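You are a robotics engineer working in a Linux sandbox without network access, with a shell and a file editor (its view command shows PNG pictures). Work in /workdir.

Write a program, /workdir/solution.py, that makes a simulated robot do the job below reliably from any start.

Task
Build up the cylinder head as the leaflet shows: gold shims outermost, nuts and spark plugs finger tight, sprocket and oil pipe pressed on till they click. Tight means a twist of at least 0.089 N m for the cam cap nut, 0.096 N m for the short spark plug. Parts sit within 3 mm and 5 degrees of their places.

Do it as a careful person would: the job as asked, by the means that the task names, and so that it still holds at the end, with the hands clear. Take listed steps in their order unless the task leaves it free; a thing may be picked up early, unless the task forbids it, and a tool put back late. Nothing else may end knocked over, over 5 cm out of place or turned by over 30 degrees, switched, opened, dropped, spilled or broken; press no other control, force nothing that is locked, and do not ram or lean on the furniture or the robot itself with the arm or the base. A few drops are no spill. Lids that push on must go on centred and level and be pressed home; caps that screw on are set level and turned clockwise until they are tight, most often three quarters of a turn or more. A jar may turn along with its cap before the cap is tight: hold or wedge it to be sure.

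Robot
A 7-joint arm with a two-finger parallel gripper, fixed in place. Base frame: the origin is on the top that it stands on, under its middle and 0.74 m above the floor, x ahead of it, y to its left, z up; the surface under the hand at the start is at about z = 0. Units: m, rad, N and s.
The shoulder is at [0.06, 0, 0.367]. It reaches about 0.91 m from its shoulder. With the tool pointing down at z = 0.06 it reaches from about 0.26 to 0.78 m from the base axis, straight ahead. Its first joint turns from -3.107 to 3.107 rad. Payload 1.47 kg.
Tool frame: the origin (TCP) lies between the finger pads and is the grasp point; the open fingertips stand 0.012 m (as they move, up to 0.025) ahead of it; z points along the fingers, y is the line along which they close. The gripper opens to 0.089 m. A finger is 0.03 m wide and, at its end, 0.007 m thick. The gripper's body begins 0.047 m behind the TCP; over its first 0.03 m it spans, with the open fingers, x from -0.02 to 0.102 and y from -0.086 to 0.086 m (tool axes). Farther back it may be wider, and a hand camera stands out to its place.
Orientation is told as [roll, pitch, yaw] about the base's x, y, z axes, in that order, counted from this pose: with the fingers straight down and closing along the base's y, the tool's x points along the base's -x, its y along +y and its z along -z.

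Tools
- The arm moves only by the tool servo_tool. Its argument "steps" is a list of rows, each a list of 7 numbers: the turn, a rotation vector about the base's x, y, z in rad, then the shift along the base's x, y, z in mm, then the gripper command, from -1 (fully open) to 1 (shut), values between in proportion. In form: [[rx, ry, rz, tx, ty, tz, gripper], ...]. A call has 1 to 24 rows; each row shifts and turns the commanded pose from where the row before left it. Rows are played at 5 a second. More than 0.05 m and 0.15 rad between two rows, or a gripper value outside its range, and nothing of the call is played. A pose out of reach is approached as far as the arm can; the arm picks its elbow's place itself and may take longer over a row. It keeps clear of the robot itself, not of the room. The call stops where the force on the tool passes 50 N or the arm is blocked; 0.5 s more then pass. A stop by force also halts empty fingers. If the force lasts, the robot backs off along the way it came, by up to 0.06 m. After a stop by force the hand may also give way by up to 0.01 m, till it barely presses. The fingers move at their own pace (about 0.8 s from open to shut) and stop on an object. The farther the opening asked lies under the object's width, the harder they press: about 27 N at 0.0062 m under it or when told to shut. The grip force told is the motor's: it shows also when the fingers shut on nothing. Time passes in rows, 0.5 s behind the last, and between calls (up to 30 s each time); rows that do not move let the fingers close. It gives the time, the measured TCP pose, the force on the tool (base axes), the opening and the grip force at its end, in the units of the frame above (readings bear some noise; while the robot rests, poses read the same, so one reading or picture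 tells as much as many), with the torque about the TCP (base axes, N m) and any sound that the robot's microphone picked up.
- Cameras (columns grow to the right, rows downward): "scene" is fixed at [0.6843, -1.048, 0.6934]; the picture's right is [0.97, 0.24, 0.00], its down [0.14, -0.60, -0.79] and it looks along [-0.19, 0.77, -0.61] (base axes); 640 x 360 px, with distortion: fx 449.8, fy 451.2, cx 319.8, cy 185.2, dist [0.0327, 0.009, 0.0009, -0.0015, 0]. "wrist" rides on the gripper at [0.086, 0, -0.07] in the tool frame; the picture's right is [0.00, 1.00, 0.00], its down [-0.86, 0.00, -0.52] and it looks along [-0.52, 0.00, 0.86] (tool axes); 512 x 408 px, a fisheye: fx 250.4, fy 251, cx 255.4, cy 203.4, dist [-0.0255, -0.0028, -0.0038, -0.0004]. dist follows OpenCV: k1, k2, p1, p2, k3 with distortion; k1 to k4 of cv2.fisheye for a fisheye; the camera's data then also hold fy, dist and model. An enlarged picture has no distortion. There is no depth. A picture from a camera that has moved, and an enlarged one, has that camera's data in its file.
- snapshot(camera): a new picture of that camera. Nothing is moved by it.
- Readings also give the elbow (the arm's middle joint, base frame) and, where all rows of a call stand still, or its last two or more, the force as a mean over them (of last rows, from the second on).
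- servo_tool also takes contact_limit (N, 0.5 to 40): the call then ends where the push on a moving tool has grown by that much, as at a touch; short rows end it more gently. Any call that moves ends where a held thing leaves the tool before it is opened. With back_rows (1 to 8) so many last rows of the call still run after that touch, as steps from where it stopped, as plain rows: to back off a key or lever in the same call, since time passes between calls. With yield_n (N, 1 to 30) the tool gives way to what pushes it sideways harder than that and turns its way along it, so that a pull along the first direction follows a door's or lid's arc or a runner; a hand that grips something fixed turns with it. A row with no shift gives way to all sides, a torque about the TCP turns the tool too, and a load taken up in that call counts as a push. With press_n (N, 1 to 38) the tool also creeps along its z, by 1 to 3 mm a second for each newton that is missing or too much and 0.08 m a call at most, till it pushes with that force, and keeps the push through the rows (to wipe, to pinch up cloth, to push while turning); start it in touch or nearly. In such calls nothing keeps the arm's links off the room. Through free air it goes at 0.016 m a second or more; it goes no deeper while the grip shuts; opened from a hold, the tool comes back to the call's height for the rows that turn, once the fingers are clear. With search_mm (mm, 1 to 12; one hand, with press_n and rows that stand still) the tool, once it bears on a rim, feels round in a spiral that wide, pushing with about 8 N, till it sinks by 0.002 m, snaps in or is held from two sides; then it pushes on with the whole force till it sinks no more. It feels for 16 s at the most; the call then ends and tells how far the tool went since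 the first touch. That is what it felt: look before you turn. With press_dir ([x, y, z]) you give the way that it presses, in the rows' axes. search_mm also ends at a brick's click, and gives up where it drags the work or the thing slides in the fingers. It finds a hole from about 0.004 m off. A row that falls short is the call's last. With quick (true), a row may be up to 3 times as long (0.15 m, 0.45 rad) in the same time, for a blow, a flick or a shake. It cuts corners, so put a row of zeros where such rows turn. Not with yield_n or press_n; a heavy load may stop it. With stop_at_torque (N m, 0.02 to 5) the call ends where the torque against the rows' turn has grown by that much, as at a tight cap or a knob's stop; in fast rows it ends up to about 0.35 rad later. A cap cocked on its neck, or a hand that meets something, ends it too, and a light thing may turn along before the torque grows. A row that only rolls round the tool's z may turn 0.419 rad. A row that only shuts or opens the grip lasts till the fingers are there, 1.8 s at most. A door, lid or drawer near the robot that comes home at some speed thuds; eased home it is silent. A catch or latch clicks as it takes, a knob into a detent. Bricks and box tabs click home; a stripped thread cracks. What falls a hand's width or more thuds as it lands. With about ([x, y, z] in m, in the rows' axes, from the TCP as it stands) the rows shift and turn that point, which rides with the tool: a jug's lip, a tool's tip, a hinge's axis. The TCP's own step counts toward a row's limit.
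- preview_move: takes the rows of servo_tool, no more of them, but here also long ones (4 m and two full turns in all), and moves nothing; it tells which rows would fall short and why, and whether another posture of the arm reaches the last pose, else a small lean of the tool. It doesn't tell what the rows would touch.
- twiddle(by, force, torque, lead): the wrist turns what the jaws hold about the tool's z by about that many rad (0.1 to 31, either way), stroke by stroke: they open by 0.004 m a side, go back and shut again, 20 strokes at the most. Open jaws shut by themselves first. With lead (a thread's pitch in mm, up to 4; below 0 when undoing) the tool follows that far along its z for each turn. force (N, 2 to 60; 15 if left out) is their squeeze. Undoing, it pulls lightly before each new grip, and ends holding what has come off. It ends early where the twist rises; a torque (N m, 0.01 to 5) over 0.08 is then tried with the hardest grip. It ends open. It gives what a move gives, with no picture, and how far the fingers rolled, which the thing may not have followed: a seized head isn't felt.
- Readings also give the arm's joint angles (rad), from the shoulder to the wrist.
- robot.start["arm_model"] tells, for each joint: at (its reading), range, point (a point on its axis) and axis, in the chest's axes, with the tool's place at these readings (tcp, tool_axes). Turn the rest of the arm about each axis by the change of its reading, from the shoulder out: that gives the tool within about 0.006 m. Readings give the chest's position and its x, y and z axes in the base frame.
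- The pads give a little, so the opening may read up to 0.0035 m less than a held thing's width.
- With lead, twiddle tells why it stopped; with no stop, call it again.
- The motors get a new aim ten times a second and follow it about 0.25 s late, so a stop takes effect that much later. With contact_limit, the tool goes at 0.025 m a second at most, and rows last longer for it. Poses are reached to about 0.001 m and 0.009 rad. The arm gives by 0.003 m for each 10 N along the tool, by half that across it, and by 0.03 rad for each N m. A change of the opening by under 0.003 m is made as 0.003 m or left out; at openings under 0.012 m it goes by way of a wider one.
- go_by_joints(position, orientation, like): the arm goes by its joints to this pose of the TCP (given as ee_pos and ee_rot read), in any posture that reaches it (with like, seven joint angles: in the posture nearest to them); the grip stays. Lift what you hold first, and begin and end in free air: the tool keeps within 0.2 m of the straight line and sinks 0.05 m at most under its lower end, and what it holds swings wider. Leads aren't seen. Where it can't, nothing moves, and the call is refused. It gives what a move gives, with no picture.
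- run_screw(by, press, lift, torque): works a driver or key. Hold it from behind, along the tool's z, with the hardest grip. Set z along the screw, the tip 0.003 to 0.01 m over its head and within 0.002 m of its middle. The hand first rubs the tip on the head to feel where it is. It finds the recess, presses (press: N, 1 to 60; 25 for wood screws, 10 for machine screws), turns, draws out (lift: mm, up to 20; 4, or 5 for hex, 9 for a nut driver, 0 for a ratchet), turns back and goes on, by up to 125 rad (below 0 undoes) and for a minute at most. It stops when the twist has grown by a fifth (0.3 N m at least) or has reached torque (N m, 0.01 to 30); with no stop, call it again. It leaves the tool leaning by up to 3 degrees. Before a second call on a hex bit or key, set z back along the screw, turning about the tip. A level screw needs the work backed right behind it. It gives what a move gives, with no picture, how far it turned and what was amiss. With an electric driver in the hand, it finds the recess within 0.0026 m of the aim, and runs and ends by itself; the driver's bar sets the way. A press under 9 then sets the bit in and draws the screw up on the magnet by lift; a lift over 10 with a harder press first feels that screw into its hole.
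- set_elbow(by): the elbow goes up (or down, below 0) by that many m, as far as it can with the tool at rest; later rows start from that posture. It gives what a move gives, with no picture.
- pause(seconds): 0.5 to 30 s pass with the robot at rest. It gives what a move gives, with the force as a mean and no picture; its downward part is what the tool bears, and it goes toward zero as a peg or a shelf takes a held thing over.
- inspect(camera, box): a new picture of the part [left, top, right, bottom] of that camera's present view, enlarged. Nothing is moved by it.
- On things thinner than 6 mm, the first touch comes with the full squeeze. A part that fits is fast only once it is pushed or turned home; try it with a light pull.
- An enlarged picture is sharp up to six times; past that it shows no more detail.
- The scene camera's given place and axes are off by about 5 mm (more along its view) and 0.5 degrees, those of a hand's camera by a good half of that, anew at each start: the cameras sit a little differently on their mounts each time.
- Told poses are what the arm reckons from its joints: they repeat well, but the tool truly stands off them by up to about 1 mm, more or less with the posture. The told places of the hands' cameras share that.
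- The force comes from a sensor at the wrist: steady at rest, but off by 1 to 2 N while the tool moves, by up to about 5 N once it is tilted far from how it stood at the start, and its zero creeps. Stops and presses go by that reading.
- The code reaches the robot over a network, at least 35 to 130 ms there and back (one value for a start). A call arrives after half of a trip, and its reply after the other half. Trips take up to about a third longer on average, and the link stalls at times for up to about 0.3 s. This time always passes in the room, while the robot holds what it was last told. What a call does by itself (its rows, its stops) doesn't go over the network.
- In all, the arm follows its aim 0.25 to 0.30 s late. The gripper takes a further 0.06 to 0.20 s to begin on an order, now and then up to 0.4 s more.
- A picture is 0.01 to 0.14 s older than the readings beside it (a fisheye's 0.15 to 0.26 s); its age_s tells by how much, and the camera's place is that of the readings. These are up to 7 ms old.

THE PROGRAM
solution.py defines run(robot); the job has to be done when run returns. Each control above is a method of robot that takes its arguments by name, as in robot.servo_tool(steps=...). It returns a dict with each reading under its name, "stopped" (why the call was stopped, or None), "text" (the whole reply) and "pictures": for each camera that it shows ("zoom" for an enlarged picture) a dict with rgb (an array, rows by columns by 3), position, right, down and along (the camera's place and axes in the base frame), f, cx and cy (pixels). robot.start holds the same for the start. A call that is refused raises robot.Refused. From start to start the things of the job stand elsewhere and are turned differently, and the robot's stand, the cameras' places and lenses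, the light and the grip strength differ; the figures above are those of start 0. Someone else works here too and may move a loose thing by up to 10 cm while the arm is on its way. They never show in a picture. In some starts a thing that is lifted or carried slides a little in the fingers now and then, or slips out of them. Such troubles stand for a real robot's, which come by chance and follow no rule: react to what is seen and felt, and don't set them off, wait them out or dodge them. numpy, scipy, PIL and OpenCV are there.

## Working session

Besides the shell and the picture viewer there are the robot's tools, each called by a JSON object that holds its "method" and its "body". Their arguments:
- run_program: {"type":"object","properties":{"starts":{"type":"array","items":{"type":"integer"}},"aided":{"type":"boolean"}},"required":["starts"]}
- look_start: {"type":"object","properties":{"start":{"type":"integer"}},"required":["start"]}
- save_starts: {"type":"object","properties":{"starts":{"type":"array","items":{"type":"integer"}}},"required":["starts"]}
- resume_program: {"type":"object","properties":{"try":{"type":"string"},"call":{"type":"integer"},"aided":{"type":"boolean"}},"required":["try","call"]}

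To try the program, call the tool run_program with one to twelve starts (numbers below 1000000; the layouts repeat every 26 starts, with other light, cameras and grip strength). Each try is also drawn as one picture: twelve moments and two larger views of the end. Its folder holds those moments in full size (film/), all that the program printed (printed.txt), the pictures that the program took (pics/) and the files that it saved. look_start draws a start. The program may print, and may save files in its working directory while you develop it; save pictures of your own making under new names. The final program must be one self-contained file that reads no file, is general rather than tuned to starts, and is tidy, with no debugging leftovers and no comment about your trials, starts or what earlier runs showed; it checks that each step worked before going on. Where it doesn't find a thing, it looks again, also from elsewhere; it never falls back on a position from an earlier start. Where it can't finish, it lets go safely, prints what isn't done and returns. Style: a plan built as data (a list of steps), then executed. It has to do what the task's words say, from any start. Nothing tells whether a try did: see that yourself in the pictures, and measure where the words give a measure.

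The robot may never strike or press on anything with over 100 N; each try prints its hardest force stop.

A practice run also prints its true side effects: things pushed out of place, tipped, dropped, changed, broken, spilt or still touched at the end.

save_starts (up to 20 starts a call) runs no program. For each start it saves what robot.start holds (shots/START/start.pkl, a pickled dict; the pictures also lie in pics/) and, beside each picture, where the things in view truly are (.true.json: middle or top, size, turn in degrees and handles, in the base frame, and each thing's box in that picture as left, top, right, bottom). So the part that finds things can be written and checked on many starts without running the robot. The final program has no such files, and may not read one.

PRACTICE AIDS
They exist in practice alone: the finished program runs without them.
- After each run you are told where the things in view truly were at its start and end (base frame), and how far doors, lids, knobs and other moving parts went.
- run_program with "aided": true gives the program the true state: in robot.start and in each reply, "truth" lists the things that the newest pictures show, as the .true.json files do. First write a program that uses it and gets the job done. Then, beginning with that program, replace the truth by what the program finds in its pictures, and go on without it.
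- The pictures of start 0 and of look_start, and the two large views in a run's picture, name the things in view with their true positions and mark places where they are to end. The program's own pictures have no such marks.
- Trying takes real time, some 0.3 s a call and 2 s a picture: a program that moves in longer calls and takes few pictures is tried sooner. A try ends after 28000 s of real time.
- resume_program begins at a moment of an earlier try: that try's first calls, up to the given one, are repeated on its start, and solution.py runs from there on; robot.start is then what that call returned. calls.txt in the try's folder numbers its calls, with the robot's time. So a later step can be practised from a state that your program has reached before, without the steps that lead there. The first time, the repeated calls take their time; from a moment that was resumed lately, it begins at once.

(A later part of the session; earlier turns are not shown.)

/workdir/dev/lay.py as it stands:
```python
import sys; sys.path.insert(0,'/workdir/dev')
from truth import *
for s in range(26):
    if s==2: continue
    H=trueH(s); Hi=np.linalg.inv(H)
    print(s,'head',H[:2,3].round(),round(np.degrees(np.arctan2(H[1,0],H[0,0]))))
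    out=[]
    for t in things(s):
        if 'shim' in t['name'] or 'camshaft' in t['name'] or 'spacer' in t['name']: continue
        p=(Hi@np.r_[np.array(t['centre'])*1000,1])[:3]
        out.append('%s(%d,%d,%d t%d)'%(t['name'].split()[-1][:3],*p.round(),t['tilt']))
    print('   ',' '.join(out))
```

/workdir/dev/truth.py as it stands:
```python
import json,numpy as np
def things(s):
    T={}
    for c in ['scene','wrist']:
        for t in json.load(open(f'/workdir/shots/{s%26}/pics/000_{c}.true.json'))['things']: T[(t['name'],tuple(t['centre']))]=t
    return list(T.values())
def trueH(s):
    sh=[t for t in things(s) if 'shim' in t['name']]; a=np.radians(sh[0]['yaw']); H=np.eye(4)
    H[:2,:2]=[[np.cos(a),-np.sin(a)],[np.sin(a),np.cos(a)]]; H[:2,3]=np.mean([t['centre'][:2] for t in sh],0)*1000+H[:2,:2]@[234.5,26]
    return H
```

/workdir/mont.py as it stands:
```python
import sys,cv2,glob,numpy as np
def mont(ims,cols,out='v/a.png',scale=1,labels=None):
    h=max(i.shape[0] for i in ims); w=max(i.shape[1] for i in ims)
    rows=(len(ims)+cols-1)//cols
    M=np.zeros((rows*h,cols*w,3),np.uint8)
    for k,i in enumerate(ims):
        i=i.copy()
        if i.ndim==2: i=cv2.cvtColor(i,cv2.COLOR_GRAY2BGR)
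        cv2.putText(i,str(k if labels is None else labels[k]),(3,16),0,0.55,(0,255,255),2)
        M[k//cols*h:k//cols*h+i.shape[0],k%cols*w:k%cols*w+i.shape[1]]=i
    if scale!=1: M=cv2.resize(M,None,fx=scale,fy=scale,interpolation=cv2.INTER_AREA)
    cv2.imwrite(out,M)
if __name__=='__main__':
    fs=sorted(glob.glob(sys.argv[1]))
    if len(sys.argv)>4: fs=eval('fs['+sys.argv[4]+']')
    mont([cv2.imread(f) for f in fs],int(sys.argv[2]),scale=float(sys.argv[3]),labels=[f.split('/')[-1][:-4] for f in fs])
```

View /workdir/v/a.png

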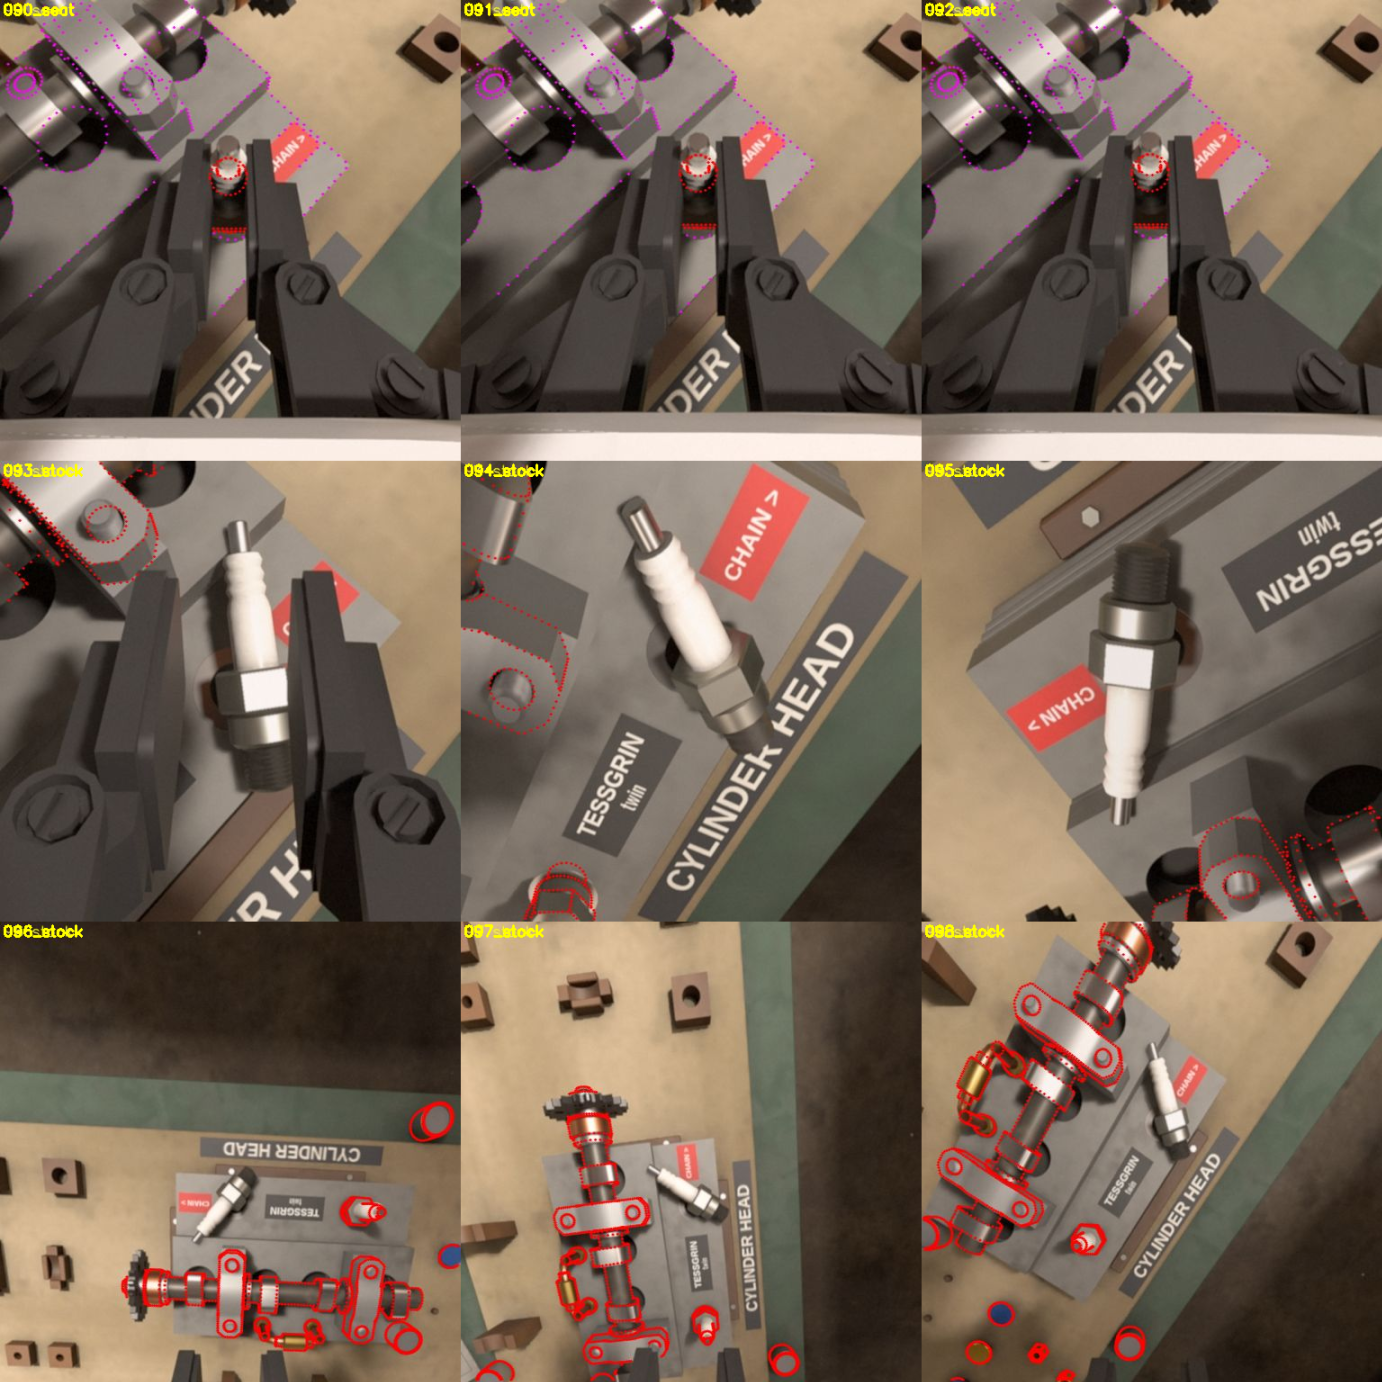

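```bash
cd /workdir; python3 - <<'E'
import cv2,glob
from mont import mont
fs=[glob.glob('runs/022_start9/ov/%03d*'%n)[0] for n in (87,88,89,90)]
ims=[cv2.imread(f) for f in fs]
ims[2]=cv2.resize(ims[2][100:356,128:384],(512,512),interpolation=cv2.INTER_CUBIC)
ims[3]=cv2.resize(ims[3][100:356,128:384],(512,512),interpolation=cv2.INTER_CUBIC)
mont(ims,4,scale=0.8)
E
cat dev/lib.py
```

```text
import glob,sys,pickle
sys.path.insert(0,'/workdir')
from mont import mont
for _f in sorted(glob.glob('/workdir/src/[1-8]*.py')): exec(compile(open(_f).read(),_f,'exec'))
np.set_printoptions(precision=2,suppress=True,linewidth=170)
def over(view,items,s=1,crop=None,gamma=.8,screens=()):
    im=(255*(view.rgb[:,:,::-1]/255.)**gamma).astype(np.uint8); o=np.zeros(2)
    if crop is not None:
        c=view.project(np.array(crop[0])); h=crop[1]*view.scale_at(np.array(crop[0])); o=c-h; s=crop[2]/(2*h)
        im=cv2.warpAffine(im,np.array([[s,0,-o[0]*s],[0,s,-o[1]*s]]),(crop[2],crop[2]),flags=cv2.INTER_CUBIC)
    elif s!=1: im=cv2.warpAffine(im,np.array([[s,0,0],[0,s,0.]]),tuple(int(v) for v in view.size*s),flags=cv2.INTER_CUBIC)
    for k,(shape,T) in enumerate(items):
        for q in outline(shape,T,view,screens)[1]: cv2.circle(im,tuple(np.round((q-o)*s*8).astype(int)),7,(0,0,255) if k%2==0 else (255,0,255),-1,cv2.LINE_AA,3)
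    return im
def show(T): return 'p%s z%s x%s'%(T[:3,3].round(1),T[:3,2].round(2),T[:3,0].round(2))
def survey(s,run='*'):
    d=pickle.load(open(sorted(glob.glob(f'/workdir/runs/{run}_start{s}/survey.pkl'))[-1],'rb'))
    d['views']=[]
    for p in d['pics']:
        p['rgb']=cv2.imdecode(p['rgb'],1); v=View(p,d['mounting']); v.tag=p['tag']; v.tool=v.told@inv(CAMERA); d['views'].append(v)
    return d
import json
def rawview(run,n,mounting=np.eye(4)):
    f=sorted(glob.glob(f'/workdir/runs/{run}/pics/*zoom.png'))[n-1]; p=json.load(open(f[:-3]+'json')); p['rgb']=cv2.imread(f)[:,:,::-1]
    v=View(p,mounting); v.tool=v.told@inv(CAMERA); return v
class FakeHand: pass
_states={}
def replay(run,n):
    """view n of a traced run and the bench as it was then"""
    if run not in _states:
        _states[run]=[]
        with open(f'/workdir/runs/{run}/state.pkl','rb') as f:
            while f.peek(1): _states[run].append(pickle.load(f))
    d=_states[run][n-1]; v=rawview(run,n,d['mounting']); v.told=d['told']; v.camera=v.told@d['mounting']; v.tool=v.told@inv(CAMERA); v.focal,v.middle=d['focal'],d['middle']
    v.fingers=[(fingers_shape(round(d['opening'])),v.tool)]; v.truth=d['truth']
    h=FakeHand(); h.arm=Kinematics(pickle.load(open('/workdir/shots/%d/start.pkl'%(int(run.split('start')[1])%26),'rb'))); h.opening=d['opening']; h.aim=h.tool=d['tool']; h.joints=d['joints']
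    b=Bench(h); b.head,b.leaflet=d['head'],d['leaflet']; b.parts=[Part(KINDS[k],T,f,l) for k,T,f,l in d['parts']]
    b.held=None if d['held'] is None else b.parts[d['held']]; b.in_hand=d['in_hand']
    return v,b
HOMES=[(n,KINDS[n].homes[0]) for n in ('camshaft','spacer','sprocket','oil pipe')]; SHIM_POSTS=np.array(SHIMS[0].homes)
```

View /workdir/v/a.png

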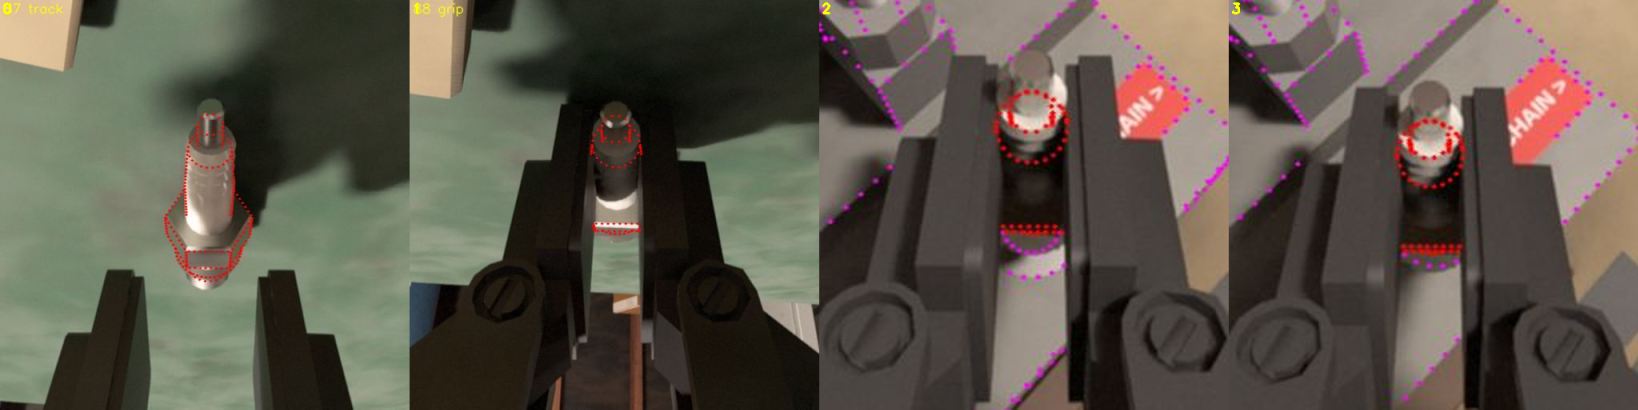

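```bash
cd /workdir; for s in 4 9 12; do echo == $s; awk '/PLAN plug/{f=1} f' runs/022_start$s/log.txt | grep -v "stock\|verify\|straighten" | cut -c1-190 | head -62 | grep -v "rolled"; done | head -150
```

```text
== 4
 263.1 PLAN plug at (-50, -64) (164.0,93.4,25.0)z-0.02 DOWN c1.2 w12 -1/0 o22 > 0/0 o22 at (-425.6,104.1,30.0) 6s
 272.8   track True 0.71 len333 moved (-0.4,1.0,-0.0) 
 277.2   grip w12.0 0.78 dhand(0.1,0.2,0.0) (0.0,0.2,0.1) 
 287.9   set down 0.72/0.69/0.68/0.37/0.61/0.57
 298.9 examine plug True (259.5,-115.7,23.2)z-0.01 moved (-0.6,-0.1,-2.2) ev 108 28 111 110 43 120 es 152/0.75 21/0.45 152/0.76 151/0.75 95/0.62 161/0.77 
 298.9 PLAN plug at (-50, -64) (259.5,-115.7,23.2)z-0.01 DOWN c5.3 w13 27/0 o48 > 17/0 o53 at (-426.3,-22.7,36.8) 4s
 308.0   track True 0.76 len327 moved (-0.5,-0.1,0.0) 
 312.6   grip w20.8 0.15 dhand(0.0,0.0,0.0) (0.0,0.0,0.0) 
 322.9    said ['stopped in row 7: TOUCH'] at (-425.7,-25.3,38.3) F (0.3,0.3,0.7) w18.7
 324.0    said ['stopped in row 2: TOUCH'] at (-425.4,-23.4,38.1) F (0.8,-0.2,0.9) w18.7
 325.0    said ['stopped in row 1: TOUCH'] at (-426.0,-24.6,38.6) F (0.0,0.1,0.6) w18.7
 326.2    said ['stopped in row 2: TOUCH'] at (-426.1,-24.2,38.5) F (0.1,0.4,1.0) w18.7
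 329.2   set down 0.18/0.18/0.18/0.13/0.19/0.19
 334.8 examine plug False (-417.0,-49.0,10.4)z-0.00 moved (0.0,0.0,0.0) ev -160 -59 -63 -65 -68 -54 es -133/0.10 -76/0.23 -72/0.24 -89/0.21 -97/0.18 -75/0.23 
 352.3 examine plug True (-434.5,-48.1,10.4)z-0.02 moved (-0.3,-0.3,-2.1) ev 131 170 137 169 100 149 es 65/0.54 123/0.67 74/0.56 127/0.68 42/0.49 122/0.67 
 352.3 PLAN plug at (-50, -64) (-434.5,-48.1,10.4)z-0.02 seat c2.0 w10 -30/0 o20 > 59/0 o20 at (-71.2,-64.0,120.3) 0s
 357.7   track True 0.63 len312 moved (-0.7,-0.8,-0.1) 
 362.0   grip w10.8 0.81 dhand(-0.3,0.5,0.2) (0.1,0.2,0.1) 
 368.6   seat 0.71/0.77 slid (1.7,0.0,1.1) dhand(-0.0,-0.0,0.0) (-0.0,0.0,-0.0) head 0.88 (-0.6,0.9,-0.3) off (0.6,-0.7,24.9) 
 369.9   seat 0.67/0.71 slid (1.7,0.1,1.1) dhand(-0.0,-0.0,-0.0) (-0.0,0.0,-0.0) head 0.89 (-0.4,0.8,-0.3) off (0.0,0.2,15.7) 
 372.7    said ['stopped in row 4: TOUCH'] at (-69.6,-63.7,117.8) F (0.2,-1.1,1.3) w10.8
 372.7   push True gap 6.5 aside 0.8 F (0.2,-1.1,1.3)
 374.7   gauge views 1 best 0.68 head 0.90 gap 5.9 aside 0.1 
 374.7 PLAN plug at (-50, -64) (-50.0,-64.1,90.1)z1.00 seat c0.3 w12 0/0 o22 > 0/0 o22 at (-50.0,-64.0,117.0) 3s
 384.4   track True 0.63 len296 moved (-0.3,0.8,-0.0) 
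 388.8   grip w11.5 0.67 dhand(-0.3,0.2,0.0) (0.2,-0.3,0.0) 
 390.0    said ['stopped in row 1: TOUCH'] at (-50.3,-63.1,113.2) F (-1.0,-0.5,0.4) w11.5
 390.0   push True gap 5.9 aside 0.9 F (-1.0,-0.5,0.4)
 495.4   gauge views 1 best 0.69 head 0.80 gap 1.5 aside 0.1 
 505.0 examine plug True (-421.7,115.4,9.5)z-0.01 moved (-0.0,0.1,-0.9) ev 169 162 175 171 78 93 es 128/0.68 125/0.68 131/0.69 134/0.70 15/0.43 18/0.44 
 505.0 PLAN plug at (50, -64) (-421.7,115.4,9.5)z-0.01 DOWN c1.2 w12 0/0 o22 > 0/0 o22 at (-425.6,59.1,30.0) 7s
 516.4   track True 0.67 len333 moved (0.3,0.5,-0.0) 
 520.8   grip w12.0 0.64 dhand(-0.1,0.4,0.0) (-0.0,0.2,0.5) 
 528.5   set down 0.61/0.62/0.54/0.37/0.58/0.52
 533.8 examine plug True (-423.7,69.8,10.7)z-0.00 moved (2.1,-0.4,0.3) ev 164 158 155 163 80 100 es 126/0.68 124/0.67 118/0.66 121/0.67 11/0.42 20/0.45 
 533.8 PLAN plug at (50, -64) (-423.7,69.8,10.7)z-0.00 DOWN c1.2 w12 0/0 o22 > 0/0 o22 at (-425.6,104.1,30.0) 7s
 543.9   track True 0.61 len335 moved (-0.0,0.1,-0.0) 
 548.2   grip w12.0 0.67 dhand(-0.1,0.4,0.0) (-0.0,0.3,0.4) 
 554.1    said ['stopped in row 7: TOUCH'] at (-426.4,103.6,28.1) F (-0.1,-0.4,0.4) w12.0
 555.2    said ['stopped in row 1: TOUCH'] at (-425.8,104.3,28.1) F (0.1,-0.2,0.7) w12.0
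 557.2   set down 0.68/0.71/0.60/0.34/0.63/0.44
 562.8 examine plug True (-423.4,116.6,10.4)z-0.00 moved (0.5,-0.5,-0.0) ev 166 167 125 157 83 100 es 125/0.68 125/0.68 55/0.52 125/0.68 27/0.46 27/0.46 
 562.8 PLAN plug at (50, -64) (-423.4,116.6,10.4)z-0.00 seat c5.0 w10 -30/0 o20 > 59/0 o14 at (29.5,-69.5,120.3) 1s
 569.7   track True 0.72 len315 moved (0.2,0.3,-0.0) 
 574.0   grip w10.8 0.79 dhand(-0.5,0.6,0.2) (0.0,-0.0,0.1) 
 582.0   seat 0.78/0.80 slid (0.1,-0.0,-0.3) dhand(-0.0,-0.0,-0.1) (-0.0,0.0,-0.0) head 0.79 (-0.9,0.9,-0.2) off (-0.0,-1.4,26.4) 
 583.3   seat 0.74/0.76 slid (0.0,-0.0,-0.2) dhand(-0.0,-0.0,-0.0) (-0.0,-0.0,-0.0) head 0.89 (-0.9,0.2,-0.2) off (-0.0,0.9,15.0) 
 584.6   seat 0.70/0.70 slid (-2.4,-0.0,2.1) dhand(-0.0,-0.0,-0.0) (0.0,-0.0,0.0) head 0.89 (-0.4,0.2,-0.2) off (-0.9,-0.4,14.8) 
 585.8   seat 0.77/0.75 slid (0.1,0.0,-0.2) dhand(-0.0,-0.0,-0.0) (0.0,-0.0,0.0) head 0.89 (-0.7,0.0,-0.2) off (0.3,0.0,14.6) 
 588.8    said ['stopped in row 5: TOUCH'] at (30.0,-69.2,117.2) F (-0.1,-0.6,1.2) w10.8
 588.8   push True gap 5.4 aside 0.7 F (-0.1,-0.6,1.2)
 590.8   gauge views 1 best 0.64 head 0.90 gap 6.2 aside 0.1 
 590.8 PLAN plug at (50, -64) (50.1,-64.0,90.5)z1.00 seat c0.3 w12 0/0 o22 > 0/0 o22 at (50.0,-64.0,117.0) 3s
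 600.0   track True 0.62 len299 moved (0.2,0.9,-0.0) 
 604.6   grip w12.0 0.67 dhand(-0.1,0.0,0.0) (-0.1,-0.1,-0.1) 
 605.7    said ['stopped in row 1: TOUCH'] at (49.9,-63.8,113.3) F (-2.3,-0.9,0.3) w12.0
 605.7   push True gap 6.2 aside 0.8 F (-2.3,-0.9,0.3)
 711.7   gauge views 1 best 0.67 head 0.89 gap 1.0 aside 0.1 
== 9
 306.4 PLAN plug at (-50, -64) (365.3,-78.2,10.0)z-0.05 DOWN c5.3 w23 52/0 o28 > 39/0 o33 at (387.3,214.3,35.8) 3s
 315.7   track True 0.75 len310 moved (-1.4,-0.7,-0.0) 
 320.3   grip w23.6 0.73 dhand(-0.6,-0.2,-0.8) (-0.4,-0.1,0.4) 
 331.7    said ['stopped in row 7: TOUCH'] at (387.7,214.8,35.3) F (-0.2,0.9,0.7) w23.6
 335.3   set down 0.70/0.71/0.65/0.62/0.63/0.69
 347.6 examine plug True (262.0,142.2,24.7)z0.01 moved (-0.1,0.2,-0.6) ev 51 30 61 63 -21 51 es 139/0.73 121/0.68 97/0.62 126/0.69 -10/0.38 70/0.56 
 347.6 PLAN plug at (-50, -64) (262.0,142.2,24.7)z0.01 DOWN c1.3 w12 0/0 o22 > 0/0 o22 at (-425.6,-4.1,33.0) 8s
 360.6   track True 0.69 len320 moved (0.4,0.1,-0.0) 
 365.2   grip w12.0 0.66 dhand(-0.5,-0.1,0.0) (0.0,-0.0,0.6) 
 375.8    said ['stopped in row 7: TOUCH'] at (-424.4,-4.9,31.0) F (0.0,0.0,0.0) w12.0
 379.0   set down 0.67/0.67/0.68/0.34/0.68/0.68
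 389.3 examine plug True (-422.0,-16.8,10.3)z0.00 moved (0.0,0.3,-0.1) ev 160 156 141 159 128 89 es 100/0.63 99/0.63 101/0.65 100/0.63 57/0.54 -12/0.37 
 389.3 PLAN plug at (-50, -64) (-422.0,-16.8,10.3)z0.00 seat c2.1 w12 59/-15 o22 > -29/0 o22 at (-40.0,-81.3,111.7) 1s
 394.1   track True 0.68 len339 moved (0.4,1.2,0.0) 
 398.7   grip w11.2 0.59 dhand(0.2,0.6,-0.0) (-0.1,0.0,-0.0) 
 405.3   seat 0.38/0.54 slid (0.4,-0.1,0.4) dhand(0.0,-0.1,0.0) (0.0,0.0,-0.0) head 0.77 (-0.1,-0.8,-0.0) off (0.5,0.2,25.8) 
 406.7   seat 0.40/0.55 slid (-0.0,-0.1,0.8) dhand(0.0,-0.1,0.0) (0.0,0.0,-0.0) head 0.74 (-0.2,-0.8,0.0) off (0.5,-0.1,14.8) 
 409.7    said ['stopped in row 4: TOUCH'] at (-41.3,-81.1,109.5) F (-0.1,0.3,1.1) w11.2
 409.7   push True gap 6.6 aside 0.9 F (-0.1,0.3,1.1)
 411.9   gauge views 1 best 0.53 head 0.80 gap 5.4 aside 0.1 
 411.9 PLAN plug at (-50, -64) (-49.9,-63.9,89.6)z1.00 seat c0.3 w12 0/0 o22 > 0/0 o22 at (-50.0,-64.0,117.0) 3s
 417.4   track True 0.62 len299 moved (-0.4,-0.3,0.0) 
 422.0   grip w12.0 0.55 dhand(-1.2,-0.0,-0.1) (-0.1,0.1,-0.0) 
 423.3    said ['stopped in row 1: TOUCH'] at (-50.6,-64.2,112.2) F (-1.0,-0.6,0.1) w12.0
 423.3   push True gap 5.4 aside 1.4 F (-1.0,-0.6,0.1)
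 520.5   gauge views 1 best 0.62 head 0.70 gap 0.6 aside 0.1 
 530.0 examine plug True (379.8,211.1,9.7)z0.09 moved (1.9,-1.9,-0.7) ev 91 93 107 44 109 47 es 120/0.68 122/0.68 132/0.70 -4/0.39 130/0.69 2/0.40 
 530.0 PLAN plug at (50, -64) (379.8,211.1,9.7)z0.09 seat c1.7 w12 -25/0 o22 > 59/0 o22 at (37.1,-76.9,116.5) 0s
 541.4   track True 0.61 len310 moved (0.5,0.9,0.0) 
 546.0   grip w11.6 0.54 dhand(0.5,-0.0,-0.2) (0.1,0.1,0.2) 
 555.6   seat 0.28/0.50 slid (1.0,0.0,-0.5) dhand(1.0,0.0,-0.5) (-0.0,5.0,0.0) head 0.80 (-1.0,-1.0,0.2) off (0.9,-0.4,26.3) 
 557.1   seat 0.44/0.50 slid (-1.0,-0.0,-0.3) dhand(0.0,-0.0,0.0) (-0.0,-0.0,-0.0) head 0.82 (-0.2,-1.2,0.3) off (-0.8,0.3,15.2) 
 558.5   seat 0.41/0.47 slid (-1.0,0.0,-0.3) dhand(0.0,0.0,0.0) (0.0,-0.0,0.0) head 0.81 (-0.6,-0.9,0.2) off (0.8,-0.5,15.1) 
 560.0   seat 0.46/0.51 slid (-2.4,0.0,2.1) dhand(0.0,-0.0,0.0) (-0.0,0.0,0.0) head 0.75 (-0.7,-0.9,0.3) off (-0.6,1.0,15.4) 
 562.5    said ['stopped in row 3: TOUCH'] at (38.0,-76.4,121.3) F (-0.4,1.9,0.6) w11.2
 578.6    said ['the tool went since the first touch: [0.0026, -0.0038, -0.0102]', 'stopped in row 2: the held thing left the tool; the commanded pose is now the measured one'] at (35.0,-79.
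 578.6   push None gap 3.1 aside 4.1 F (-0.5,1.9,0.1)
 578.6 PRINT plug at (50, -64): it slipped out of the fingers
 600.6   gauge views 0 best 0.20 head 0.72/0.71/0.83 LOST
 600.6 PRINT plug at (50, -64): it is not on its seat
 644.9 examine plug False (-111.7,232.3,14.4)z0.14 moved (0.0,0.0,0.0) ev -11 -4 -7 -2 -5 -2 es -19/0.21 -6/0.29 -16/0.20 -3/0.34 7/0.48 -1/0.33 
 695.5 examine plug False (-8.3,68.5,25.4)z0.00 moved (0.0,0.0,0.0) ev -45 -27 -26 -22 -24 -22 es -79/0.22 -56/0.23 -69/0.22 -55/0.21 -67/0.23 -57/0.21 
 728.6 PRINT Stopped: no plug was found.
 739.4 PRINT Not done: plug at (50, -64)
 739.4 END real 1211s
== 12
 255.7 PLAN plug at (-50, -64) (285.3,121.1,25.8)z0.01 DOWN c3.2 w13 0/-16 o23 > 0/0 o23 at (-420.0,48.7,33.0) 10s
 271.8   track True 0.52 len308 moved (-0.8,0.6,0.0) 
 276.5   grip w13.2 0.53 dhand(-0.7,0.1,-0.1) (0.0,0.2,-0.0) 
 288.8   set down 0.43/0.64/0.51/0.14/0.37/0.51
 298.9 examine plug True (276.6,-115.0,23.9)z0.01 moved (-0.1,0.1,-2.5) ev 104 102 -18 74 61 106 es 151/0.75 154/0.76 -21/0.35 117/0.67 88/0.61 165/0.78 
 298.9 PLAN plug at (-50, -64) (276.6,-115.0,23.9)z0.01 DOWN c3.8 w74 -24/0 o82 > 4/0 o84 at (-426.5,-15.8,24.7) 5s
 311.2   track True 0.76 len259 moved (-0.6,-1.3,0.1) 
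 316.6   grip w74.4 0.69 dhand(-1.3,0.1,0.3) (0.2,0.0,-0.2) 
 333.1   set down 0.71/0.77/0.77/0.24/0.77/0.77
 339.0 examine plug True (-428.0,-18.4,10.5)z0.01 moved (-2.7,3.9,-1.5) ev 2 166 171 164 101 56 es -64/0.26 122/0.67 126/0.68 119/0.66 34/0.48 -50/0.29 
 339.0 PLAN plug at (-50, -64) (-428.0,-18.4,10.5)z0.01 seat c1.6 w12 59/0 o22 > -29/0 o22 at (-50.0,-79.7,114.2) 0s
 345.2   track True 0.70 len351 moved (0.2,0.9,0.0) 
 349.9   grip w11.5 0.57 dhand(-0.0,0.4,-0.1) (-0.3,0.0,0.1) 
 356.8   seat 0.55/0.57 slid (-1.2,-0.1,1.5) dhand(0.0,0.0,-0.0) (-0.0,0.0,0.0) head 0.80 (-0.3,-0.5,-0.3) off (0.1,-0.5,26.4) 
 358.3   seat 0.47/0.55 slid (1.1,-0.0,0.1) dhand(-0.0,-0.0,-0.0) (-0.0,-0.0,0.0) head 0.80 (-0.3,-0.5,-0.4) off (0.2,0.6,15.4) 
 361.4    said ['stopped in row 4: TOUCH'] at (-50.8,-80.7,110.8) F (-1.1,0.8,-1.2) w11.5
 361.4   push True gap 6.7 aside 0.7 F (-1.1,0.8,-1.2)
 363.6   gauge views 1 best 0.59 head 0.86 gap 6.2 aside 0.1 
 363.6 PLAN plug at (-50, -64) (-50.1,-63.9,90.4)z1.00 seat c0.3 w12 0/0 o22 > 0/0 o22 at (-50.0,-64.0,124.0) 3s
 370.0   track True 0.74 len264 moved (-0.1,-0.9,0.0) 
 374.6   grip w11.5 0.65 dhand(-0.5,0.0,0.0) (0.2,-0.3,0.0) 
 375.9    said ['stopped in row 1: TOUCH'] at (-50.4,-64.4,119.8) F (-1.0,0.1,0.0) w11.5
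 375.9   push True gap 6.2 aside 0.8 F (-1.0,0.1,0.0)
 481.1   gauge views 1 best 0.60 head 0.84 gap 1.0 aside 0.1 
 490.6 examine plug True (-417.0,88.0,10.6)z-0.01 moved (2.1,0.5,-1.0) ev 131 161 163 152 88 62 es 60/0.54 100/0.63 101/0.63 99/0.63 18/0.44 -18/0.36 
 490.6 PLAN plug at (50, -64) (-417.0,88.0,10.6)z-0.01 seat c2.5 w10 -30/0 o20 > 59/0 o20 at (35.0,-79.0,120.3) 0s
 503.1   track True 0.71 len312 moved (0.3,2.4,-0.1) 
 507.9   grip w10.3 0.77 dhand(0.7,-0.1,-0.3) (-0.0,0.2,0.0) 
 522.8   seat 0.60/0.69 slid (0.0,0.1,0.3) dhand(0.0,0.0,0.0) (0.0,0.0,0.0) head 0.85 (-0.6,0.1,-0.2) off (-0.0,0.4,25.6) 
 524.4   seat 0.64/0.70 slid (-2.5,0.1,2.5) dhand(0.0,0.0,0.0) (0.0,0.0,0.0) head 0.84 (-0.5,0.2,-0.1) off (0.6,-0.0,15.5) 
 527.5    said ['stopped in row 4: TOUCH'] at (35.2,-79.1,119.3) F (-1.2,0.8,-1.8) w10.3
 527.5   push True gap 8.6 aside 0.6 F (-1.2,0.8,-1.8)
 529.6   gauge views 1 best 0.65 head 0.89 gap 6.8 aside 0.1 
 529.6 PLAN plug at (50, -64) (49.9,-63.9,91.1)z1.00 seat c0.3 w12 0/0 o22 > 0/0 o22 at (50.0,-64.0,124.0) 3s
 541.9   track True 0.58 len296 moved (0.5,-0.3,-0.0) 
 546.6   grip w11.2 0.65 dhand(-0.2,0.1,0.0) (-0.1,-0.3,0.1) 
 548.1    said ['stopped in row 2: TOUCH'] at (49.3,-63.6,120.2) F (-0.6,0.4,-0.3) w11.2
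 548.1   push True gap 6.8 aside 0.5 F (-0.6,0.4,-0.3)
 654.0   gauge views 1 best 0.71 head 0.91 gap 0.8 aside 0.1 
 655.6 PRINT The cylinder head is built up.
 655.6 END real 1115s
```

```bash
cd /workdir; awk '/PLAN nut/{f=1} f' runs/022_start18/log.txt | grep -v "stock\|verify\|straighten" | cut -c1-200 | head -70; cat dev/inv18.py; python3 dev/lay.py | cut -c1-330
```

```text
 110.0 PLAN nut at (-50, -23) (-375.0,2.5,6.4)z1.00 DOWN c2.1 w13 30/0 o23 > 20/0 o23 at (-89.1,215.2,32.9) 1s
 115.6   track True 0.98 len126 moved (0.7,0.5,0.0)  TRUE-est(-0.9,0.2,0.5) t180
 120.1   grip w12.8 0.95 dhand(0.5,0.1,0.3) (-0.1,0.0,-0.0)  TRUE-est(-0.3,0.0,0.5) t180
 127.7    said ['stopped in row 7: TOUCH'] at (-86.9,215.7,31.7) F (0.6,0.2,0.4) w12.8
 128.7    said ['stopped in row 1: TOUCH'] at (-87.0,215.7,31.7) F (0.9,0.2,0.3) w12.8
 130.8   set down 0.96/0.95/0.96/0.69/0.95/0.97
 136.9 examine nut True (-88.4,215.2,6.4)z1.00 moved (-0.0,1.1,-0.1) ev 51 50 11 18 24 62 es 108/0.95 106/0.95 -1/0.40 9/0.45 13/0.47 
 136.9 PLAN nut at (-50, -23) (-88.4,215.2,6.4)z1.00 seat c0.1 w13 0/0 o23 > 0/0 o23 at (-50.0,-23.0,157.7) 0s
 140.0   track True 0.99 len126 moved (0.0,-0.2,0.0) 
 144.3   grip w12.8 0.91 dhand(-0.0,0.1,-0.0) (-0.0,0.0,0.0)  TRUE-est(0.3,-0.1,0.5) t180
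 148.3   seat 0.75/0.75 slid (0.5,-0.0,-0.4) dhand(0.0,-0.0,0.0) (-0.0,-0.0,-0.0) head 0.83 (-0.2,0.4,0.2) off (-0.2,-1.4,21.9)  TRUE-est(0.3,-0.1,0.4) t180
 149.5   seat 0.75/0.77 slid (-0.6,-0.0,0.6) dhand(0.0,-0.0,0.0) (-0.0,-0.0,-0.0) head 0.86 (-0.2,0.1,0.2) off (-0.2,0.6,11.1)  TRUE-est(0.3,0.3,0.3) t180
 152.1   push True gap 4.8 aside 0.3 F (-0.1,0.2,-0.1)
 212.3    said ['fingers rolled: 18.85', 'strokes: 7'] at (-50.2,-21.7,153.1) F (-0.1,0.1,-0.2) w21.2
 280.1    said ['fingers rolled: 17.942', 'strokes: 7'] at (-50.5,-21.3,153.9) F (0.3,0.2,-0.1) w21.2
 281.2   gauge views 1 best 0.98 head 0.89 gap -1.1 aside 0.1  TRUE-est(-0.2,2.0,1.6) t180
 281.2 PLAN nut at (-50, -23) (-50.0,-22.9,124.4)z1.00 seat c1.1 w13 0/0 o21 > 0/0 o23 at (-50.0,-23.0,157.7) 0s
 288.1   track True 1.00 len108 moved (1.0,1.3,0.0)  TRUE-est(-1.2,0.7,1.6) t180
 292.3   grip w12.8 0.93 dhand(-0.4,0.1,-0.0) (0.0,-0.1,-0.0)  TRUE-est(-1.5,-0.9,1.5) t180
 293.7    said ['stopped in row 2: TOUCH'] at (-49.3,-21.5,148.3) F (0.1,0.2,0.3) w12.8
 293.7   push True gap -1.0 aside 2.0 F (0.1,0.2,0.3)
 321.2    said ['fingers rolled: 6.737', 'strokes: 4'] at (-50.4,-21.9,148.0) F (0.0,0.2,-0.2) w21.2
 322.2   gauge views 1 best 0.76 head 0.80 gap -0.9 aside 0.4  TRUE-est(-0.3,0.7,1.4) t180
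 322.2 PLAN nut at (-50, -23) (-50.0,-22.6,124.6)z1.00 seat c0.9 w13 0/0 o21 > 0/0 o23 at (-50.0,-23.0,157.7) 0s
 323.8   track True 0.86 len108 moved (0.4,0.7,0.0)  TRUE-est(-0.7,0.0,1.4) t180
 328.0   grip w12.8 0.91 dhand(-0.8,0.1,-0.0) (0.0,-0.1,-0.0)  TRUE-est(-1.4,0.4,1.4) t179
 329.1    said ['stopped in row 2: TOUCH'] at (-49.8,-21.6,148.5) F (0.2,0.1,0.4) w12.8
 329.1   push True gap -1.1 aside 1.9 F (0.2,0.1,0.4)
 356.4    said ['fingers rolled: 6.632', 'strokes: 4'] at (-50.3,-22.3,148.3) F (0.1,0.1,-0.2) w21.2
 357.4   gauge views 1 best 0.90 head 0.80 gap -0.7 aside 0.1  TRUE-est(-0.2,1.0,1.2) t180
 357.4 PLAN nut at (-50, -23) (-50.0,-22.9,124.8)z1.00 seat c1.1 w13 0/0 o21 > 0/0 o23 at (-50.0,-23.0,157.7) 0s
 360.4   track True 0.98 len108 moved (-0.1,1.0,0.0)  TRUE-est(-0.2,-0.1,1.2) t180
 364.6   grip w13.2 0.90 dhand(-0.5,0.2,-0.0) (0.0,-0.1,0.0)  TRUE-est(-0.6,-0.4,1.2) t180
 366.0    said ['stopped in row 2: TOUCH'] at (-50.6,-22.4,148.4) F (0.0,0.2,0.5) w12.8
 366.0   push True gap -0.7 aside 1.4 F (0.0,0.2,0.5)
 394.4    said ['fingers rolled: 8.639', 'strokes: 4'] at (-50.5,-22.1,147.9) F (0.0,0.2,0.0) w21.2
 395.3   gauge views 1 best 0.88 head 0.88 gap 0.2 aside 0.2  TRUE-est(-0.0,1.1,0.3) t180
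 395.3 PLAN nut at (-50, -23) (-50.2,-23.0,125.7)z1.00 seat c0.9 w13 0/0 o21 > 0/0 o23 at (-50.0,-23.0,157.7) 0s
 402.2   track True 0.98 len126 moved (-0.1,0.4,0.0)  TRUE-est(0.1,0.6,0.3) t180
 406.4   grip w12.8 0.92 dhand(-0.0,0.1,-0.0) (-0.0,-0.1,0.0)  TRUE-est(0.0,-0.2,0.3) t179
 407.5   push True gap 0.2 aside 0.4 F (0.5,1.2,2.5)
 456.0    said ['fingers rolled: 12.898', 'strokes: 6'] at (-50.3,-21.9,148.6) F (-0.2,0.3,-0.2) w21.2
 456.9   gauge views 1 best 0.96 head 0.80 gap -0.3 aside 0.2  TRUE-est(-0.2,0.9,0.8) t180
 456.9 PLAN nut at (-50, -23) (-50.0,-22.8,125.2)z1.00 seat c1.1 w13 0/0 o21 > 0/0 o23 at (-50.0,-23.0,157.7) 0s
 460.1   track True 0.96 len111 moved (-0.3,0.8,0.0)  TRUE-est(0.0,0.1,0.8) t180
 464.3   grip w13.2 0.83 dhand(-0.7,0.1,-0.0) (0.0,-0.1,-0.0)  TRUE-est(-0.3,-0.6,0.8) t180
 465.7    said ['stopped in row 2: TOUCH'] at (-50.3,-21.9,148.1) F (-0.2,0.1,0.3) w13.2
 465.7   push True gap -0.3 aside 1.5 F (-0.2,0.1,0.3)
 504.6    said ['fingers rolled: 10.612', 'strokes: 5'] at (-50.0,-21.2,147.9) F (-0.2,0.1,-0.1) w21.2
 505.6   gauge views 1 best 0.66 head 0.82 gap 0.1 aside 0.5  TRUE-est(0.7,0.6,0.4) t180
 505.6 PLAN nut at (-50, -23) (-49.9,-22.5,125.6)z1.00 seat c0.9 w13 0/0 o21 > 0/0 o23 at (-50.0,-23.0,157.7) 0s
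 508.9   track True 0.86 len119 moved (-0.1,0.7,0.0)  TRUE-est(0.8,-0.1,0.4) t180
 513.6   grip w12.8 0.82 dhand(0.0,0.2,-0.0) (0.0,-0.0,-0.0)  TRUE-est(0.2,0.4,0.4) t180
 515.2    said ['stopped in row 2: TOUCH'] at (-50.2,-21.2,148.3) F (0.1,0.1,0.3) w12.8
 515.2   push True gap 0.1 aside 1.6 F (0.1,0.1,0.3)
 554.7    said ['fingers rolled: 12.601', 'strokes: 5'] at (-49.5,-21.5,148.7) F (-0.1,0.2,-0.2) w21.2
 555.7   gauge views 1 best 0.92 head 0.84 gap -0.9 aside 0.4  TRUE-est(0.4,1.3,1.4) t180
 555.7 PLAN nut at (-50, -23) (-49.7,-23.2,124.6)z1.00 seat c1.1 w13 0/0 o21 > 0/0 o23 at (-50.0,-23.0,157.7) 0s
 564.4   track True 0.93 len108 moved (0.3,1.4,0.0)  TRUE-est(0.1,-0.1,1.4) t180
 568.6   grip w13.2 0.85 dhand(-1.3,0.0,-0.0) (-0.0,-0.1,-0.0)  TRUE-est(-0.6,-1.1,1.4) t179
 569.8    said ['stopped in row 2: TOUCH'] at (-49.3,-22.1,147.8) F (-1.3,0.5,0.3) w13.2
 569.8   push True gap -0.8 aside 2.5 F (-1.3,0.5,0.3)
 598.0    said ['fingers rolled: 7.732', 'strokes: 4'] at (-49.1,-21.8,147.6) F (0.1,-0.0,-0.3) w21.2
 599.0   gauge views 1 best 0.81 head 0.78 gap 0.4 aside 0.7  TRUE-est(0.5,0.5,0.1) t180
 599.0 PLAN nut at (-50, -23) (-49.7,-22.4,125.9)z1.00 seat c0.7 w13 0/0 o23 > 0/0 o23 at (-50.0,-23.0,157.7) 0s
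 604.2   track True 0.96 len126 moved (-0.1,0.4,0.0)  TRUE-est(0.6,0.1,0.1) t180
 608.5   grip w13.2 0.90 dhand(-0.6,0.2,-0.0) (-0.0,0.0,0.0)  TRUE-est(0.3,-0.8,0.1) t180
 609.9    said ['stopped in row 2: TOUCH'] at (-50.7,-22.4,148.6) F (-0.2,0.2,0.2) w13.2
 609.9   push True gap -0.1 aside 1.7 F (-0.2,0.2,0.2)
 648.8    said ['fingers rolled: 11.502', 'strokes: 5'] at (-49.4,-22.9,149.6) F (0.0,0.1,-0.2) w21.2

_lp0=Scout.loose_part
def _lp(s,kind):
    if kind.name=='nut':
        for p in s.bench.parts:
            if p.kind is kind and not p.fitted and np.linalg.norm(p.centre[:2]-(356,-745))<15: p.troubles=-3
    return _lp0(s,kind)
Scout.loose_part=_lp
0 head [ 459. -270.] 90
    tap(-94,96,27 t0) tap(-161,60,27 t0) tap(-308,-141,12 t0) tap(74,-140,12 t0) cap(-306,139,25 t0) cap(-204,15,25 t0) nut(-314,56,22 t0) nut(-260,11,22 t0) nut(-39,99,22 t0) nut(-129,-64,22 t0)
1 head [ 459. -270.] 90
    tap(-233,64,27 t0) tap(-62,90,27 t0) tap(-109,160,27 t0) tap(1,-124,27 t0) cap(-158,19,25 t0) cap(-180,146,25 t0) nut(-351,60,7 t90) nut(-334,21,22 t0) nut(-132,94,22 t0) nut(120,-134,7 t90)
3 head [ 459. -270.] 90
    tap(-173,102,27 t0) tap(-366,112,13 t90) tap(-19,-146,12 t0) tap(-55,95,27 t0) cap(-263,-146,17 t21) cap(-127,-141,20 t20) nut(-332,71,22 t0) nut(-276,55,22 t0) nut(46,-113,22 t0) nut(150,168,22 t0)
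4 head [509. 330.] 90
    tap(-68,-142,12 t0) tap(-107,157,27 t0) tap(31,92,27 t0) tap(-82,96,27 t0) cap(-326,179,20 t20) cap(-173,114,25 t0) nut(-263,5,22 t0) nut(-258,34,22 t0) nut(-188,155,22 t0) nut(-220,158,22 t0)
5 head [509. 380.] 90
    tap(-1,-139,12 t0) tap(-240,162,27 t0) tap(37,92,27 t0) tap(-261,-141,12 t0) cap(-89,198,9 t90) cap(-312,145,25 t0) nut(-351,69,7 t0) nut(-307,89,22 t0) nut(-159,115,22 t0) nut(130,29,22 t0)
6 head [359. 330.] 90
    tap(-367,-139,13 t90) tap(-213,17,27 t0) tap(-231,-143,12 t0) tap(-167,128,27 t0) cap(-386,135,10 t180) cap(16,215,10 t180) nut(-261,87,22 t0) nut(-258,34,22 t0) nut(41,-136,7 t90) nut(-287,184,7 t90)
7 head [370. 359.] 180
    tap(-116,81,27 t0) tap(-35,88,27 t0) tap(-273,-98,27 t0) tap(49,85,27 t0) cap(-293,151,25 t0) cap(-233,115,25 t0) nut(-352,94,7 t90) nut(-361,59,7 t0) nut(-150,-102,22 t0) nut(133,184,7 t0)
8 head [516. 134.] 135
    tap(-318,131,27 t0) tap(-115,-160,13 t89) tap(-255,-160,13 t90) tap(-2,-155,14 t90) cap(-173,152,25 t0) cap(-104,112,25 t0) nut(-326,69,22 t0) nut(-364,5,7 t0) nut(-241,102,22 t0) nut(83,108,22 t0)
9 head [409. 330.] 90
    tap(-338,-113,27 t0) tap(-102,171,27 t0) tap(-125,-143,12 t0) tap(-130,61,27 t0) cap(-240,140,25 t0) cap(-247,-157,9 t90) nut(-314,71,22 t0) nut(-359,28,7 t0) nut(-191,-110,22 t0) nut(-181,-73,22 t0)
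10 head [516. 134.] 135
    tap(-161,-153,13 t90) tap(-354,-86,12 t0) tap(-51,86,27 t0) tap(92,-117,27 t0) cap(-280,114,25 t0) cap(-223,168,25 t0) nut(-306,7,22 t0) nut(-273,23,22 t0) nut(-238,-124,22 t0) nut(-272,196,7 t90)
11 head [459. 330.] 90
    tap(-223,20,27 t0) tap(-303,-143,12 t0) tap(-266,205,13 t90) tap(-68,204,13 t90) cap(-340,136,20 t20) cap(-183,-116,25 t0) nut(-301,14,22 t0) nut(-258,34,22 t0) nut(-22,183,7 t0) nut(58,159,22 t0)
12 head [558. -91.] 45
    tap(-184,-120,27 t0) tap(-276,-70,27 t0) tap(-355,-92,12 t0) tap(-148,86,27 t0) cap(-208,72,25 t0) cap(-24,155,25 t0) nut(-323,46,22 t0) nut(-334,79,22 t0) nut(-330,134,22 t0) nut(-96,166,22 t0)
13 head [ 409. -320.] 90
    tap(-289,-149,13 t90) tap(-35,-144,12 t0) tap(70,-153,13 t90) tap(-96,85,27 t0) cap(-221,-143,9 t90) cap(-192,157,25 t0) nut(-305,34,22 t0) nut(-356,21,7 t0) nut(-191,11,22 t0) nut(-159,-123,22 t0)
14 head [509. 330.] 90
    tap(-206,198,13 t90) tap(-358,-65,12 t0) tap(-45,-141,12 t0) tap(15,162,27 t0) cap(-157,32,25 t0) cap(-170,116,25 t0) nut(-266,11,22 t0) nut(-331,39,22 t0) nut(-149,-144,7 t90) nut(108,163,22 t0)
15 head [409. 430.] 90
    tap(-276,-159,13 t89) tap(-83,-157,14 t90) tap(-303,-90,27 t0) tap(-107,105,27 t0) cap(-175,-122,25 t0) cap(-173,-70,25 t0) nut(-355,96,7 t0) nut(-362,30,7 t0) nut(-336,-16,22 t0) nut(-239,-84,22 t0)
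16 head [359. 380.] 90
    tap(-258,-88,27 t0) tap(-318,164,27 t0) tap(-10,-154,13 t90) tap(-181,31,27 t0) cap(-170,105,25 t0) cap(111,109,25 t0) nut(-275,80,22 t0) nut(-308,98,22 t0) nut(-93,-113,22 t0) nut(-73,80,22 t0)
17 head [ 359. -370.] 90
    tap(-132,165,27 t0) tap(-137,-93,27 t0) tap(-36,-149,13 t90) tap(-138,-142,12 t0) cap(-221,170,20 t20) cap(-171,84,25 t0) nut(-310,11,22 t0) nut(-320,60,22 t0) nut(-299,-125,22 t0) nut(142,111,22 t0)
18 head [ 359. -370.] 90
    tap(-304,-119,27 t0) tap(-230,86,27 t0) tap(-144,59,27 t0) tap(4,-142,12 t0) cap(-315,194,19 t17) cap(-142,152,25 t0) nut(-318,80,22 t0) nut(-375,3,7 t180) nut(-245,147,22 t0) nut(-97,-142,7 t0)
19 head [409. 380.] 90
    tap(-130,92,27 t0) tap(-100,-119,27 t0) tap(-169,-146,12 t0) tap(-147,152,27 t0) cap(-331,193,19 t18) cap(-214,84,25 t0) nut(-290,85,22 t0) nut(-339,35,22 t0) nut(51,-109,22 t0) nut(-60,-125,22 t0)
20 head [558. -21.] 45
    tap(-136,-142,12 t0) tap(-48,-159,13 t90) tap(-153,99,27 t0) tap(-219,146,27 t0) cap(-306,-150,9 t90) cap(-166,54,25 t0) nut(-357,43,7 t0) nut(-289,35,22 t0) nut(-122,-6,22 t0) nut(89,94,22 t0)
21 head [459. 280.] 90
    tap(-367,130,13 t90) tap(-227,-84,27 t0) tap(131,-62,27 t0) tap(-105,108,27 t0) cap(-166,164,25 t0) cap(-330,-112,25 t0) nut(-332,17,22 t0) nut(-259,85,22 t0) nut(-161,-145,7 t0) nut(16,168,22 t0)
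22 head [509. 380.] 90
    tap(-138,88,27 t0) tap(-374,-104,14 t90) tap(-111,-117,27 t0) tap(-125,153,27 t0) cap(-283,142,25 t0) cap(-205,166,25 t0) nut(-298,64,22 t0) nut(-339,38,22 t0) nut(38,162,22 t0) nut(-38,72,22 t0)
23 head [593.  15.] 45
    tap(-127,20,27 t0) tap(-221,-113,27 t0) tap(-8,-114,27 t0) tap(-119,-155,13 t90) cap(-132,162,25 t0) cap(-318,179,20 t20) nut(-278,42,22 t0) nut(-363,57,7 t0) nut(-70,172,22 t0) nut(-202,95,22 t0)
24 head [ 509. -220.] 90
    tap(-141,196,13 t90) tap(-151,-155,13 t89) tap(-246,-64,27 t0) tap(-233,190,12 t0) cap(37,96,25 t0) cap(-283,-133,20 t20) nut(-311,66,22 t0) nut(-319,24,22 t0) nut(19,167,22 t0) nut(34,-119,22 t0)
25 head [409. 330.] 90
    tap(-37,-145,12 t0) tap(-218,-109,27 t0) tap(-164,123,27 t0) tap(-45,98,27 t0) cap(-102,164,25 t0) cap(-117,-150,10 t0) nut(-307,89,22 t0) nut(-356,14,7 t0) nut(67,95,22 t0) nut(72,190,7 t90)
```

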